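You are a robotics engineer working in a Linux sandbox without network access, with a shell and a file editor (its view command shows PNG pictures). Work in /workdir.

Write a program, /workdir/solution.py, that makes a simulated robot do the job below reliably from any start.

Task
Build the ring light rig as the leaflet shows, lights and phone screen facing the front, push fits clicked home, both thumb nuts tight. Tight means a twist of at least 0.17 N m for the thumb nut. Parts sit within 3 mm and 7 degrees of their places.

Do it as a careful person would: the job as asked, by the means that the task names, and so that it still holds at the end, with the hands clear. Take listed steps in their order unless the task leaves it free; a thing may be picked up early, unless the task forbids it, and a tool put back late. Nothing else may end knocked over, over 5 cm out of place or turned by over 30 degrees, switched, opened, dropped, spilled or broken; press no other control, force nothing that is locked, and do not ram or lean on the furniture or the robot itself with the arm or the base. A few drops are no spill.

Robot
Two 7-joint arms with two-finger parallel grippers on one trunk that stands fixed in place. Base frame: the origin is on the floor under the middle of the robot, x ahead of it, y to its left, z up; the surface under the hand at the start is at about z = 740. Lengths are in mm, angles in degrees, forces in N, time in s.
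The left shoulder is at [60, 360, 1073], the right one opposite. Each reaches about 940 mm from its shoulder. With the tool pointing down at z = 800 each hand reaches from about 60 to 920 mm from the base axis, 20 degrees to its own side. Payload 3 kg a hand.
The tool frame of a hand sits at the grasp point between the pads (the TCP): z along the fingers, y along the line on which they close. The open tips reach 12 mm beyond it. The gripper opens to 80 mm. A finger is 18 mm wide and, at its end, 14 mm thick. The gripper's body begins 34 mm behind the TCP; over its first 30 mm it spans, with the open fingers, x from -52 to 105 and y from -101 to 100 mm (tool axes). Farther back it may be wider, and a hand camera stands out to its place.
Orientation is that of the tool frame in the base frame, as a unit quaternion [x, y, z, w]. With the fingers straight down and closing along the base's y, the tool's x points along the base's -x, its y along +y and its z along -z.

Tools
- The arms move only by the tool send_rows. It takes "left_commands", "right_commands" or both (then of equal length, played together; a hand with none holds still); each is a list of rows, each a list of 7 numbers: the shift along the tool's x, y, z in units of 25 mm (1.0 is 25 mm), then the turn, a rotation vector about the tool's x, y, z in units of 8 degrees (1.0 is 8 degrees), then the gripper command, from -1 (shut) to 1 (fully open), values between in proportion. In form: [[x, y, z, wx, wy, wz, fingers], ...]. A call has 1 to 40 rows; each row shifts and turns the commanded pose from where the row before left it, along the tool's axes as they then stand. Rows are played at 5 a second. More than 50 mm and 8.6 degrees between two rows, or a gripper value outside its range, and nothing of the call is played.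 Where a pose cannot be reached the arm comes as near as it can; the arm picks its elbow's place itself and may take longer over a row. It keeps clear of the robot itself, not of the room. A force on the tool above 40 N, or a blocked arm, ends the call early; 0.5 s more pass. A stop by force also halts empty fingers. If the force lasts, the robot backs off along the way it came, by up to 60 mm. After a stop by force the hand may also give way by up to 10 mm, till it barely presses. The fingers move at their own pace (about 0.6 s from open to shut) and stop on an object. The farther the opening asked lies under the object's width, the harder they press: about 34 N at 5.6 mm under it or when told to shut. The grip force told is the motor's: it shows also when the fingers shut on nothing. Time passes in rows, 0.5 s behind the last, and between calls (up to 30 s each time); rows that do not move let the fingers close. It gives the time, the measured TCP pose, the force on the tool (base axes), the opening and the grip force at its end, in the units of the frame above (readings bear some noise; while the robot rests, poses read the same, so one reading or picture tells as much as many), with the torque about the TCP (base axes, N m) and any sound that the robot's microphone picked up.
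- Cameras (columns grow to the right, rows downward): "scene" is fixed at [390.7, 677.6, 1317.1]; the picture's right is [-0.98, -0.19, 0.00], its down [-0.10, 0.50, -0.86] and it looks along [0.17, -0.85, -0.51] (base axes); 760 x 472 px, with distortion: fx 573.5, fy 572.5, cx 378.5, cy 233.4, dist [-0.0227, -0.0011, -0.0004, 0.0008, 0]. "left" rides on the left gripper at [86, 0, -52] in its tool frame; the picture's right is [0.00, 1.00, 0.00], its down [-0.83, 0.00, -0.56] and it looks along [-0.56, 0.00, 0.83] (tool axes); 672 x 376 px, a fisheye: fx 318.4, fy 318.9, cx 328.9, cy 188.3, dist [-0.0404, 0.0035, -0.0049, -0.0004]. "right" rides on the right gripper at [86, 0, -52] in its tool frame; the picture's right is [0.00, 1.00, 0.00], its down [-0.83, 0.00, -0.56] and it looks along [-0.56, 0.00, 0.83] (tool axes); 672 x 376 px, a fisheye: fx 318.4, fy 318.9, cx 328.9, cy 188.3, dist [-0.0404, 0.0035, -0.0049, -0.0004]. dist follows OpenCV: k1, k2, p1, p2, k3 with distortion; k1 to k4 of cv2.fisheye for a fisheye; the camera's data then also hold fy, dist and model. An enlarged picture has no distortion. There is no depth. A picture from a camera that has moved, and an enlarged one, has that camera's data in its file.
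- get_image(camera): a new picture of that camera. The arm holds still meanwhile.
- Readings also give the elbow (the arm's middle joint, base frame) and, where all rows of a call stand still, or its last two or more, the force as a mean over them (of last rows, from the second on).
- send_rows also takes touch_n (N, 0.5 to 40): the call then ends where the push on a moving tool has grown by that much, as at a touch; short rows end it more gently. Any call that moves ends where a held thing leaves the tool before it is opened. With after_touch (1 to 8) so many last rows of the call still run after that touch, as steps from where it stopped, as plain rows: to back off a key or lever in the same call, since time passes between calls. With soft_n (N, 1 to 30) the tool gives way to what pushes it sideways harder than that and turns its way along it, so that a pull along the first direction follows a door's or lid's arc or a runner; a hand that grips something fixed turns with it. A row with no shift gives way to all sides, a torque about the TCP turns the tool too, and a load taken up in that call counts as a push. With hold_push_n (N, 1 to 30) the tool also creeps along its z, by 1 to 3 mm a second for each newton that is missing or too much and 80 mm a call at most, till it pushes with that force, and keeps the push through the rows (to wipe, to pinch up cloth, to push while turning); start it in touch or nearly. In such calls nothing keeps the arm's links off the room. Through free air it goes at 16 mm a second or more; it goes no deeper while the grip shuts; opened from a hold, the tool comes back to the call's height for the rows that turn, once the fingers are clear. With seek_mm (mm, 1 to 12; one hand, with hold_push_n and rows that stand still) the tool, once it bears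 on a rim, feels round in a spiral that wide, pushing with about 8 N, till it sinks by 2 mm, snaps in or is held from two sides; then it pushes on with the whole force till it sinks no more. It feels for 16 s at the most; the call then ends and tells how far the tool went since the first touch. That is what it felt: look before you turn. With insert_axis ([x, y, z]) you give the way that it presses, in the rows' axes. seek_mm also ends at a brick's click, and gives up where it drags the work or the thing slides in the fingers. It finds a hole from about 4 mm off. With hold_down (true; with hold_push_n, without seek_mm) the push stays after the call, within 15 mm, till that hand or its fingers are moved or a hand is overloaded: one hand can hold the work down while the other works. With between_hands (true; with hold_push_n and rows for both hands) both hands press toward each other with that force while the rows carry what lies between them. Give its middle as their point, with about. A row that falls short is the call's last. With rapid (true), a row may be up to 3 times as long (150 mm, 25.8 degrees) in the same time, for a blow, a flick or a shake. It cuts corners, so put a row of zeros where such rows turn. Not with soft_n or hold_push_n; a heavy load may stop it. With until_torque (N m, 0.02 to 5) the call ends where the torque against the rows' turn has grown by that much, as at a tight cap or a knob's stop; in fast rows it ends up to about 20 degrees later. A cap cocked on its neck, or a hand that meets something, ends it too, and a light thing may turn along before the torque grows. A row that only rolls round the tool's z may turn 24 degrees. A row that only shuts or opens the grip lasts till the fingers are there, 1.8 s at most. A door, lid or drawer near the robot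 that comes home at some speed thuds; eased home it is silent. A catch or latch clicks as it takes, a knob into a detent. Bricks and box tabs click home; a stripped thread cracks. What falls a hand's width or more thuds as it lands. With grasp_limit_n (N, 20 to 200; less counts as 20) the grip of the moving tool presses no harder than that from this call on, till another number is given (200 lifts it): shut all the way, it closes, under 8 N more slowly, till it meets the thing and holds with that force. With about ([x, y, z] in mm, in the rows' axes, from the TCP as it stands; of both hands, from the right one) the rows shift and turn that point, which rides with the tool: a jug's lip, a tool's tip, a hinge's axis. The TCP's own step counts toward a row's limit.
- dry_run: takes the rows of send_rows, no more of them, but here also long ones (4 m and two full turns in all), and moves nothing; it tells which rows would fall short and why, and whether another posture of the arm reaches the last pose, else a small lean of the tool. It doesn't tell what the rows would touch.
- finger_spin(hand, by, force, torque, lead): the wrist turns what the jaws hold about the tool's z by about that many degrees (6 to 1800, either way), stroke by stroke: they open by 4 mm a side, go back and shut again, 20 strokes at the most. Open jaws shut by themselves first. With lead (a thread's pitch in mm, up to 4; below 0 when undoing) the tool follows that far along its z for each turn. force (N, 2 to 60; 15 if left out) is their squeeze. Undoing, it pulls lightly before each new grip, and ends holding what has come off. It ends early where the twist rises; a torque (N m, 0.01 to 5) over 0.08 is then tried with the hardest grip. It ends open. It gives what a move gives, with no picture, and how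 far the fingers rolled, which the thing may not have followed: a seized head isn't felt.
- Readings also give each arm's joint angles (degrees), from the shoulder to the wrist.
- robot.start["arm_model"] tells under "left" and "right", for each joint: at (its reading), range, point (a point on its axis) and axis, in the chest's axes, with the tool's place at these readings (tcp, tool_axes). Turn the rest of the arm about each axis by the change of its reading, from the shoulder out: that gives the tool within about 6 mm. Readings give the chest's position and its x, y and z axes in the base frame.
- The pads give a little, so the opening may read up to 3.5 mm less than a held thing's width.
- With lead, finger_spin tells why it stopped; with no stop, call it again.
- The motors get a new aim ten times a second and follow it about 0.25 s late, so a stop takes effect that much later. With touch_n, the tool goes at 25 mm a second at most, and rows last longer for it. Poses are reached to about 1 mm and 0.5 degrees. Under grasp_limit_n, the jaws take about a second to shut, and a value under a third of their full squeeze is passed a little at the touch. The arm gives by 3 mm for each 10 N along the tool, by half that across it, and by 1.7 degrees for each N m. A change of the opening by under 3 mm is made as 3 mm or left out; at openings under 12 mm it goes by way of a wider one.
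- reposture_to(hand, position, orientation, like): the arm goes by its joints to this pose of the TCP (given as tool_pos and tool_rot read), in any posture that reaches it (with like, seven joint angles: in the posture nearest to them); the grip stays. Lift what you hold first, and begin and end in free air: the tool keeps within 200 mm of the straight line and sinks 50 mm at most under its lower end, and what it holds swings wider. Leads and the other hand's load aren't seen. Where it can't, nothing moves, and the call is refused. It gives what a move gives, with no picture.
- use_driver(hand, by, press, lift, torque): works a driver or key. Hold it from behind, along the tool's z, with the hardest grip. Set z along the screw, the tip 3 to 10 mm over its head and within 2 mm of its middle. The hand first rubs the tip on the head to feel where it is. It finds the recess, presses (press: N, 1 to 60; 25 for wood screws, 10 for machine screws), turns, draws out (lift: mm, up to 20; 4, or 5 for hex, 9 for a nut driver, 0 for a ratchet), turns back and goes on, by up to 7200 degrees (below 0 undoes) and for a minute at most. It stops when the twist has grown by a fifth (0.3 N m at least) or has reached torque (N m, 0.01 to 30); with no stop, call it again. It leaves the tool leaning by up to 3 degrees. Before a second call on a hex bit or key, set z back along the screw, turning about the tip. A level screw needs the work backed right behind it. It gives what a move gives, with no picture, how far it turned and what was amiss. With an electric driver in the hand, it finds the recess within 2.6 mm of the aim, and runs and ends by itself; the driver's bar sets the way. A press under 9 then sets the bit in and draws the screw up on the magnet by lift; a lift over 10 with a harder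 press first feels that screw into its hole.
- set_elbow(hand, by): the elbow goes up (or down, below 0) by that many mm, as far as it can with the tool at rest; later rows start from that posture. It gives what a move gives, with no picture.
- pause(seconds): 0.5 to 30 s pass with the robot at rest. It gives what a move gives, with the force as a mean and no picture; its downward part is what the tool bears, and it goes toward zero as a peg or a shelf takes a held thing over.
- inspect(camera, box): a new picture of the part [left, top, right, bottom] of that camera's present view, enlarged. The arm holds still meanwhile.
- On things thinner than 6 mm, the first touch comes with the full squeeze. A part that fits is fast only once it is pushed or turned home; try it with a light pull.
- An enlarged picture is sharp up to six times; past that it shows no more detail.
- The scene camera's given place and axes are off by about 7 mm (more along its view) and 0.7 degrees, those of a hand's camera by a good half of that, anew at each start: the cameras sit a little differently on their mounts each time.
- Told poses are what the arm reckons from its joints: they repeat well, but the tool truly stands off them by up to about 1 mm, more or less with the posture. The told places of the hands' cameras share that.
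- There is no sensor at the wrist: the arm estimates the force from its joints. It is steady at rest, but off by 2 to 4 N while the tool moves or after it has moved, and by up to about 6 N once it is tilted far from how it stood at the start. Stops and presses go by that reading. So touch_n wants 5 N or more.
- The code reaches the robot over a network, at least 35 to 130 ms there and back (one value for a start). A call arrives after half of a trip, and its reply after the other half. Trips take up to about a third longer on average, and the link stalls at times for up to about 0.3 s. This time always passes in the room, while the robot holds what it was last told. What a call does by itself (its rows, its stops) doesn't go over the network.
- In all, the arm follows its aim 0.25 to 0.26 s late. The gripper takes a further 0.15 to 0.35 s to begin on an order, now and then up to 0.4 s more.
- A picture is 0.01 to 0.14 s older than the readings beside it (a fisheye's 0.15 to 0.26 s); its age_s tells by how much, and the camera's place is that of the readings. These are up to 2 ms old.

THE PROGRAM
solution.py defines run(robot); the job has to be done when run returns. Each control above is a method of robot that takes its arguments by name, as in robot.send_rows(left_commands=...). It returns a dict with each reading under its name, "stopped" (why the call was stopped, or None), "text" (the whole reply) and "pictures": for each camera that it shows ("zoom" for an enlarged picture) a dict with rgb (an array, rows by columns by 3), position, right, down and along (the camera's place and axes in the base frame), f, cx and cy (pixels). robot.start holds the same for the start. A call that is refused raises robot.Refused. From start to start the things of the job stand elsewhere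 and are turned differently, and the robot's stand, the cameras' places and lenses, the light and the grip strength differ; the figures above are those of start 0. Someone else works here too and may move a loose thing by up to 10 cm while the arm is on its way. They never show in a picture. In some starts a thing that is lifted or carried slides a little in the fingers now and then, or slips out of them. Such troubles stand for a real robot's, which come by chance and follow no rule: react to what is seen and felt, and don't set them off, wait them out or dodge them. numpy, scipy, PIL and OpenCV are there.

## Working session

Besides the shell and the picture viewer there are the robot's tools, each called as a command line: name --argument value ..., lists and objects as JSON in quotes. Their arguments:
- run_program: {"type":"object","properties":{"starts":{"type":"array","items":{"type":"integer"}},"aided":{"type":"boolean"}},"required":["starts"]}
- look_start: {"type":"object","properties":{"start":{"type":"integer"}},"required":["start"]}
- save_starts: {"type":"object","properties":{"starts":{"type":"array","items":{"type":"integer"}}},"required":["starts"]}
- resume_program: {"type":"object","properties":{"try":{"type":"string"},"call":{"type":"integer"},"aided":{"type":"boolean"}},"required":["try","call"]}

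Start 0 reads:
clock: 0.0
left_tool_pos: [483.2, 41.7, 1025.8]
left_tool_rot: [0.0, 1.0, 0.0, -0.001]
left_ft_force: [0.0, 0.0, 0.0]
left_moment: [0.0, 0.0, 0.0]
left_grip_width: 79.9
left_finger_force: 0.1
left_joint angles: [28.3, -0.2, 8.7, 125.8, 0.1, 54.5, 36.9]
left_elbow: [125.0, 311.0, 1388.9]
right_tool_pos: [420.7, -334.7, 1040.2]
right_tool_rot: [0.0, 1.0, 0.0, 0.0]
right_ft_force: [0.0, 0.0, 0.0]
right_moment: [0.0, 0.0, 0.0]
right_grip_width: 79.9
right_finger_force: 0.1
right_joint angles: [0.5, -31.4, 3.4, 154.1, 2.1, 57.2, 2.3]
right_elbow: [-33.9, -355.8, 1385.8]
chest position: [0.1, 0.0, 1072.9]
chest axes: [[1.0, 0.0, 0.0], [0.0, 1.0, 0.0], [0.0, 0.0, 1.0]]
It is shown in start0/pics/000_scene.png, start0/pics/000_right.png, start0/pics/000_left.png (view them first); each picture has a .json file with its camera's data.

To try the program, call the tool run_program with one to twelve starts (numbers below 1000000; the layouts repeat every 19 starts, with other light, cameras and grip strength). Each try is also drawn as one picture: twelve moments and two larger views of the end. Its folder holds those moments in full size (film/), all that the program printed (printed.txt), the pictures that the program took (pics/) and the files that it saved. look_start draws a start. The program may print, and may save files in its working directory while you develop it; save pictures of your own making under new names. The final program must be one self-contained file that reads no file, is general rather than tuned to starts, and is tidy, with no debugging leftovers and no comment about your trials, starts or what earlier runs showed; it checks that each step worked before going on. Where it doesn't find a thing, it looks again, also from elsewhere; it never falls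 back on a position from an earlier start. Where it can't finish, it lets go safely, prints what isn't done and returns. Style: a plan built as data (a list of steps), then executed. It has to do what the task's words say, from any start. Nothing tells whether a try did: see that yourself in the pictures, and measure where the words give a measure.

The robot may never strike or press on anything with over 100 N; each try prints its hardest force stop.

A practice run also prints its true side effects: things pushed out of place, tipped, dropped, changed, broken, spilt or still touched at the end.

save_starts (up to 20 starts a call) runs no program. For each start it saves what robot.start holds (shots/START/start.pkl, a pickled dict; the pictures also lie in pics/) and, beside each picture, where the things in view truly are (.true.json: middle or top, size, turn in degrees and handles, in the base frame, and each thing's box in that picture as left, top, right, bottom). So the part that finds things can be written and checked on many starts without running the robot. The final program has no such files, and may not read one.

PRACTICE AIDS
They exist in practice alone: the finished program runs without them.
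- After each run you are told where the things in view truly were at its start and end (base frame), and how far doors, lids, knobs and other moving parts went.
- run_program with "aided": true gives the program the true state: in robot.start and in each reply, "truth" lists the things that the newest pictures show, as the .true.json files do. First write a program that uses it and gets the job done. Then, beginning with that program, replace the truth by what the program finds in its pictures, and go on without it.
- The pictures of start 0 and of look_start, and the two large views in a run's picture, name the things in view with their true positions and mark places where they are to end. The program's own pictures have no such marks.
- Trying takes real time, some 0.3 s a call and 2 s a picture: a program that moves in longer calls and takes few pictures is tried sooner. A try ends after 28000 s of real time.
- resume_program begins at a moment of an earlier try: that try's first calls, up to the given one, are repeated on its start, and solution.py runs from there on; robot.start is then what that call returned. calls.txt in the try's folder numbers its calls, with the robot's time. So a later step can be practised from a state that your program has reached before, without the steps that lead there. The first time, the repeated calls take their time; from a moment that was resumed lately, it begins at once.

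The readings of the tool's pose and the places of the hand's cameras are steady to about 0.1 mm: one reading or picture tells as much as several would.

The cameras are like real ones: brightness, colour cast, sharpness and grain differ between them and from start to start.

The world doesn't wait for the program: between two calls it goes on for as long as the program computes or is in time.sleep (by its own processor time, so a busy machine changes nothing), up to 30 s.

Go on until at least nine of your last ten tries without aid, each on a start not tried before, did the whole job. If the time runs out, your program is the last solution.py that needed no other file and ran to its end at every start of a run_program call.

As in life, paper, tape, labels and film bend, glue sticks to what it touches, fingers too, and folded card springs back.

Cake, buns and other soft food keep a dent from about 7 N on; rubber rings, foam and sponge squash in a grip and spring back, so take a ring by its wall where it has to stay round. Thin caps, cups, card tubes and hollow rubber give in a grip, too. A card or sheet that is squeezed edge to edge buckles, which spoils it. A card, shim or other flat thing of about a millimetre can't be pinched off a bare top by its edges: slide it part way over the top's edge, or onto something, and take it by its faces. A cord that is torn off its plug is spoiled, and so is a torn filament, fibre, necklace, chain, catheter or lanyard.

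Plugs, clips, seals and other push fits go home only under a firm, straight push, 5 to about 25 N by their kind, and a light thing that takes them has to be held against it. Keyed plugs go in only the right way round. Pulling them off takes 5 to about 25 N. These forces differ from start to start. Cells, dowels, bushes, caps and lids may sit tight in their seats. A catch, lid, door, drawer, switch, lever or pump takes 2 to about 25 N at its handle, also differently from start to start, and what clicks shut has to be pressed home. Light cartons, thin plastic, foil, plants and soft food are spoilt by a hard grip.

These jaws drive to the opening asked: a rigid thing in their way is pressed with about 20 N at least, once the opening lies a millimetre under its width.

```bash
cd /workdir; ls -laR . | head -50; cat start0/pics/*.json; nproc; free -g; python3 -V
```

```text
.:
total 16
drwxr-xr-x  4 agent agent 4096 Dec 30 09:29 .
drwxr-xr-x 22 root  root  4096 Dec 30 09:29 ..
drwxr-xr-x  2 agent agent 4096 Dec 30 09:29 pics
drwxr-xr-x  3 agent agent 4096 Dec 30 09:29 start0

./pics:
total 8
drwxr-xr-x 2 agent agent 4096 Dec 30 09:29 .
drwxr-xr-x 4 agent agent 4096 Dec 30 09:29 ..

./start0:
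total 12
drwxr-xr-x 3 agent agent 4096 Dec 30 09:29 .
drwxr-xr-x 4 agent agent 4096 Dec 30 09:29 ..
drwxr-xr-x 2 agent agent 4096 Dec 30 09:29 pics

./start0/pics:
total 1184
drwxr-xr-x 2 agent agent   4096 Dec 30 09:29 .
drwxr-xr-x 3 agent agent   4096 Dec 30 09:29 ..
-rw-r--r-- 1 agent agent    269 Jan  1  1970 000_left.json
-rw-r--r-- 1 agent agent 303786 Jan  1  1970 000_left.png
-rw-r--r-- 1 agent agent    268 Jan  1  1970 000_right.json
-rw-r--r-- 1 agent agent 350464 Jan  1  1970 000_right.png
-rw-r--r-- 1 agent agent    277 Jan  1  1970 000_scene.json
-rw-r--r-- 1 agent agent 528976 Jan  1  1970 000_scene.png
{"position": [396.3, 41.0, 1078.0], "right": [0.0007, 1.0, 0.0003], "down": [0.8277, -0.0008, 0.561], "along": [0.561, -0.0002, -0.8277], "f": 318.4, "cx": 328.9, "cy": 188.3, "fy": 318.9, "dist": [-0.0404, 0.0035, -0.0049, -0.0004], "model": "fisheye", "age_s": 0.228}{"position": [333.4, -334.8, 1092.2], "right": [0.0011, 1.0, -0.0], "down": [0.8272, -0.0008, 0.562], "along": [0.562, -0.0006, -0.8272], "f": 318.4, "cx": 328.9, "cy": 188.3, "fy": 318.9, "dist": [-0.0404, 0.0035, -0.0049, -0.0004], "model": "fisheye", "age_s": 0.21}{"position": [390.7, 677.6, 1317.1], "right": [-0.9809, -0.1944, 0.0], "down": [-0.0986, 0.4978, -0.8616], "along": [0.1675, -0.8452, -0.5075], "f": 573.5, "cx": 378.5, "cy": 233.4, "fy": 572.5, "dist": [-0.0227, -0.0011, -0.0004, 0.0008, 0], "model": "radial", "age_s": 0.045}2
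               total        used        free      shared  buff/cache   available
Mem:               3           0           3           0           0           3
Swap:              0           0           0
Python 3.13.15
```

View /workdir/start0/pics/000_scene.png

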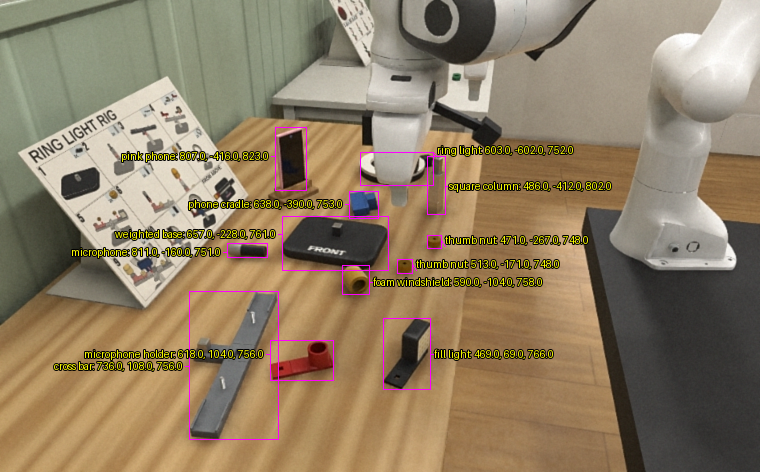

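View /workdir/start0/pics/000_right.png

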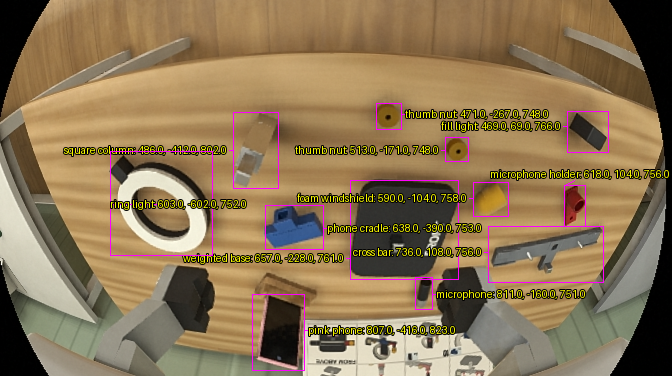

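View /workdir/start0/pics/000_left.png

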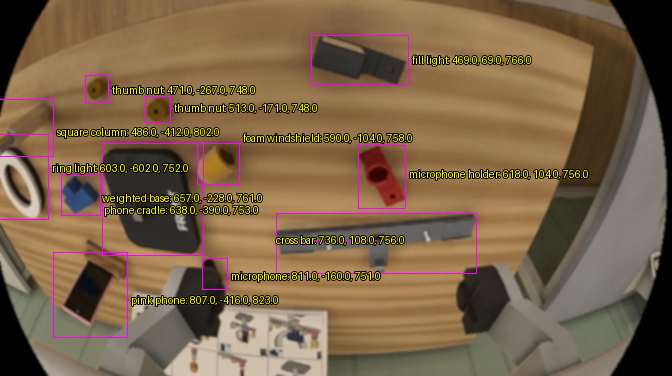

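save_starts --starts '[0,1,2,3,4,5,6,7,8,9,10,11,12,13,14,15,16,17,18]'

```text
shots/0: start.pkl, pics/000_scene.true.json, pics/000_right.true.json, pics/000_left.true.json
shots/1: start.pkl, pics/000_scene.true.json, pics/000_right.true.json, pics/000_left.true.json
shots/2: start.pkl, pics/000_scene.true.json, pics/000_right.true.json, pics/000_left.true.json
shots/3: start.pkl, pics/000_scene.true.json, pics/000_right.true.json, pics/000_left.true.json
shots/4: start.pkl, pics/000_scene.true.json, pics/000_right.true.json, pics/000_left.true.json
shots/5: start.pkl, pics/000_scene.true.json, pics/000_right.true.json, pics/000_left.true.json
shots/6: start.pkl, pics/000_scene.true.json, pics/000_right.true.json, pics/000_left.true.json
shots/7: start.pkl, pics/000_scene.true.json, pics/000_right.true.json, pics/000_left.true.json
shots/8: start.pkl, pics/000_scene.true.json, pics/000_right.true.json, pics/000_left.true.json
shots/9: start.pkl, pics/000_scene.true.json, pics/000_right.true.json, pics/000_left.true.json
shots/10: start.pkl, pics/000_scene.true.json, pics/000_right.true.json, pics/000_left.true.json
shots/11: start.pkl, pics/000_scene.true.json, pics/000_right.true.json, pics/000_left.true.json
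shots/12: start.pkl, pics/000_scene.true.json, pics/000_right.true.json, pics/000_left.true.json
shots/13: start.pkl, pics/000_scene.true.json, pics/000_right.true.json, pics/000_left.true.json
shots/14: start.pkl, pics/000_scene.true.json, pics/000_right.true.json, pics/000_left.true.json
shots/15: start.pkl, pics/000_scene.true.json, pics/000_right.true.json, pics/000_left.true.json
shots/16: start.pkl, pics/000_scene.true.json, pics/000_right.true.json, pics/000_left.true.json
shots/17: start.pkl, pics/000_scene.true.json, pics/000_right.true.json, pics/000_left.true.json
shots/18: start.pkl, pics/000_scene.true.json, pics/000_right.true.json, pics/000_left.true.json
```

```bash
cd /workdir; ls -R shots/0; cat shots/0/pics/000_scene.true.json; echo; python3 -c "
import pickle
d=pickle.load(open('shots/0/start.pkl','rb'))
for k,v in d.items():
    if k=='pictures':
        for c,p in v.items(): print(c,{kk:(vv if kk!='rgb' else vv.shape) for kk,vv in p.items()})
    else: print(k,':',v)
"; pip list 2>/dev/null; which gcc g++ cc
```

```text
shots/0:
pics
start.pkl

shots/0/pics:
000_left.json
000_left.png
000_left.true.json
000_right.json
000_right.png
000_right.true.json
000_scene.json
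000_scene.png
000_scene.true.json
{"time_s": 0.0, "things": [{"name": "weighted base", "centre": [657.0, -228.0, 761.0], "size": [180.0, 140.0, 42.0], "yaw": 176.0, "tilt": 0, "foot_top_z": [740.0, 782.0], "box": [282, 216, 388, 270]}, {"name": "cross bar", "centre": [736.0, 108.0, 756.0], "size": [290.0, 84.0, 31.0], "yaw": 96.0, "tilt": 0, "foot_top_z": [740.0, 771.0], "box": [189, 291, 278, 439]}, {"name": "microphone holder", "centre": [618.0, 104.0, 756.0], "size": [88.0, 28.0, 32.0], "yaw": 28.0, "tilt": 0, "foot_top_z": [740.0, 772.0], "box": [270, 340, 333, 380]}, {"name": "fill light", "centre": [469.0, 69.0, 766.0], "size": [95.0, 28.0, 52.0], "yaw": -107.0, "tilt": 0, "foot_top_z": [740.0, 792.0], "box": [383, 318, 430, 389]}, {"name": "pink phone", "centre": [807.0, -416.0, 823.0], "size": [70.0, 9.0, 142.0], "yaw": -121.0, "tilt": 0, "foot_top_z": [752.0, 894.0], "box": [275, 127, 306, 190]}, {"name": "square column", "centre": [486.0, -412.0, 802.0], "size": [24.0, 24.0, 124.0], "yaw": -116.0, "tilt": 0, "foot_top_z": [740.0, 864.0], "box": [427, 156, 445, 214]}, {"name": "thumb nut", "centre": [513.0, -171.0, 748.0], "size": [25.0, 25.0, 16.0], "yaw": -102.0, "tilt": 0, "foot_top_z": [740.0, 756.0], "box": [397, 259, 412, 273]}, {"name": "thumb nut", "centre": [471.0, -267.0, 748.0], "size": [25.0, 25.0, 16.0], "yaw": 29.0, "tilt": 0, "foot_top_z": [740.0, 756.0], "box": [427, 235, 441, 248]}, {"name": "microphone", "centre": [811.0, -160.0, 751.0], "size": [22.0, 22.0, 71.0], "yaw": -176.0, "tilt": 90, "foot_top_z": [740.0, 762.0], "box": [227, 243, 267, 257]}, {"name": "foam windshield", "centre": [590.0, -104.0, 758.0], "size": [37.0, 37.0, 46.0], "yaw": 126.0, "tilt": 88, "foot_top_z": [739.0, 778.0], "box": [342, 265, 369, 294]}, {"name": "ring light",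 "centre": [603.0, -602.0, 752.0], "size": [157.0, 24.0, 184.0], "yaw": -56.0, "tilt": 90, "foot_top_z": [740.0, 764.0], "box": [360, 152, 433, 185]}, {"name": "phone cradle", "centre": [638.0, -390.0, 753.0], "size": [79.0, 28.0, 54.0], "yaw": 110.0, "tilt": 98, "foot_top_z": [735.0, 771.0], "box": [349, 191, 378, 218]}]}
stopped : None
text : clock: 0.0
left_tool_pos: [483.2, 41.7, 1025.8]
left_tool_rot: [0.0, 1.0, 0.0, -0.001]
left_ft_force: [0.0, 0.0, 0.0]
left_moment: [0.0, 0.0, 0.0]
left_grip_width: 79.9
left_finger_force: 0.1
left_joint angles: [28.3, -0.2, 8.7, 125.8, 0.1, 54.5, 36.9]
left_elbow: [125.0, 311.0, 1388.9]
right_tool_pos: [420.7, -334.7, 1040.2]
right_tool_rot: [0.0, 1.0, 0.0, 0.0]
right_ft_force: [0.0, 0.0, 0.0]
right_moment: [0.0, 0.0, 0.0]
right_grip_width: 79.9
right_finger_force: 0.1
right_joint angles: [0.5, -31.4, 3.4, 154.1, 2.1, 57.2, 2.3]
right_elbow: [-33.9, -355.8, 1385.8]
chest position: [0.1, 0.0, 1072.9]
chest axes: [[1.0, 0.0, 0.0], [0.0, 1.0, 0.0], [0.0, 0.0, 1.0]]
clock : 0.0
left_tool_pos : [483.2, 41.7, 1025.8]
left_tool_rot : [0.0, 1.0, 0.0, -0.001]
left_ft_force : [0.0, 0.0, 0.0]
left_moment : [0.0, 0.0, 0.0]
left_grip_width : 79.9
left_finger_force : 0.1
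left_joint angles : [28.3, -0.2, 8.7, 125.8, 0.1, 54.5, 36.9]
left_elbow : [125.0, 311.0, 1388.9]
right_tool_pos : [420.7, -334.7, 1040.2]
right_tool_rot : [0.0, 1.0, 0.0, 0.0]
right_ft_force : [0.0, 0.0, 0.0]
right_moment : [0.0, 0.0, 0.0]
right_grip_width : 79.9
right_finger_force : 0.1
right_joint angles : [0.5, -31.4, 3.4, 154.1, 2.1, 57.2, 2.3]
right_elbow : [-33.9, -355.8, 1385.8]
chest position : [0.1, 0.0, 1072.9]
chest axes : [[1.0, 0.0, 0.0], [0.0, 1.0, 0.0], [0.0, 0.0, 1.0]]
scene {'position': array([ 390.7,  677.6, 1317.1]), 'right': array([-0.9809, -0.1944,  0.    ]), 'down': array([-0.0986,  0.4978, -0.8616]), 'along': array([ 0.1675, -0.8452, -0.5075]), 'f': 573.5, 'cx': 378.5, 'cy': 233.4, 'fy': 572.5, 'dist': array([-0.0227, -0.0011, -0.0004,  0.0008,  0.    ]), 'model': 'radial', 'age_s': 0.045, 'rgb': (472, 760, 3)}
right {'position': array([ 333.4, -334.8, 1092.2]), 'right': array([ 0.0011,  1.    , -0.    ]), 'down': array([ 8.272e-01, -8.000e-04,  5.620e-01]), 'along': array([ 5.620e-01, -6.000e-04, -8.272e-01]), 'f': 318.4, 'cx': 328.9, 'cy': 188.3, 'fy': 318.9, 'dist': array([-0.0404,  0.0035, -0.0049, -0.0004]), 'model': 'fisheye', 'age_s': 0.21, 'rgb': (376, 672, 3)}
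left {'position': array([ 396.3,   41. , 1078. ]), 'right': array([7.e-04, 1.e+00, 3.e-04]), 'down': array([ 8.277e-01, -8.000e-04,  5.610e-01]), 'along': array([ 5.610e-01, -2.000e-04, -8.277e-01]), 'f': 318.4, 'cx': 328.9, 'cy': 188.3, 'fy': 318.9, 'dist': array([-0.0404,  0.0035, -0.0049, -0.0004]), 'model': 'fisheye', 'age_s': 0.228, 'rgb': (376, 672, 3)}
arm_model : {'left': {'at': [28.3, -0.19, 8.65, 125.78, 0.06, 54.46, 36.91], 'range': [[-164.0, 164.0], [-99.0, 99.0], [-164.0, 164.0], [6.0, 174.0], [-164.0, 164.0], [-33.0, 179.0], [-209.0, 119.0]], 'point': [[60.0, 360.0, 0.0], [60.0, 360.0, 0.0], [59.1, 360.5, 316.0], [125.0, 310.9, 316.3], [413.0, 94.4, 159.8], [413.0, 94.4, 159.8], [483.2, 41.6, 52.8]], 'axis': [[0.0, 0.0, -1.0], [0.474, 0.8805, 0.0], [0.0029, -0.0015, -1.0], [0.6011, 0.7992, 0.0005], [-0.65, 0.4885, 0.5821], [0.6006, 0.7995, -0.0003], [0.0009, -0.0003, 1.0]], 'slides': [False, False, False, False, False, False, False], 'tcp': [483.2, 41.6, -47.2], 'tool_axes': [[-1.0, 0.0, 0.0009], [0.0, 1.0, 0.0003], [-0.0009, 0.0003, -1.0]]}, 'right': {'at': [0.55, -31.4, 3.39, 154.15, 2.1, 57.2, 2.33], 'range': [[-164.0, 164.0], [-99.0, 99.0], [-164.0, 164.0], [6.0, 174.0], [-164.0, 164.0], [-33.0, 179.0], [-209.0, 119.0]], 'point': [[60.0, -360.0, 0.0], [60.0, -360.0, 0.0], [-104.6, -361.6, 269.7], [-34.4, -356.0, 312.6], [332.7, -338.2, 174.1], [332.7, -338.2, 174.1], [420.7, -334.6, 67.1]], 'axis': [[0.0, 0.0, 1.0], [-0.0096, 1.0, 0.0], [-0.5209, -0.005, 0.8536], [-0.0601, 0.9977, -0.0308], [0.8401, 0.0339, -0.5414], [-0.0402, 0.9992, 0.0], [0.0003, 0.0001, -1.0]], 'slides': [False, False, False, False, False, False, False], 'tcp': [420.7, -334.6, -32.9], 'tool_axes': [[-1.0, 0.0003, -0.0003], [0.0003, 1.0, 0.0001], [0.0003, 0.0001, -1.0]]}}which: no gcc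 in (/usr/local/sbin:/usr/local/bin:/usr/sbin:/usr/bin:/sbin:/bin)
which: no g++ in (/usr/local/sbin:/usr/local/bin:/usr/sbin:/usr/bin:/sbin:/bin)
which: no cc in (/usr/local/sbin:/usr/local/bin:/usr/sbin:/usr/bin:/sbin:/bin)
```

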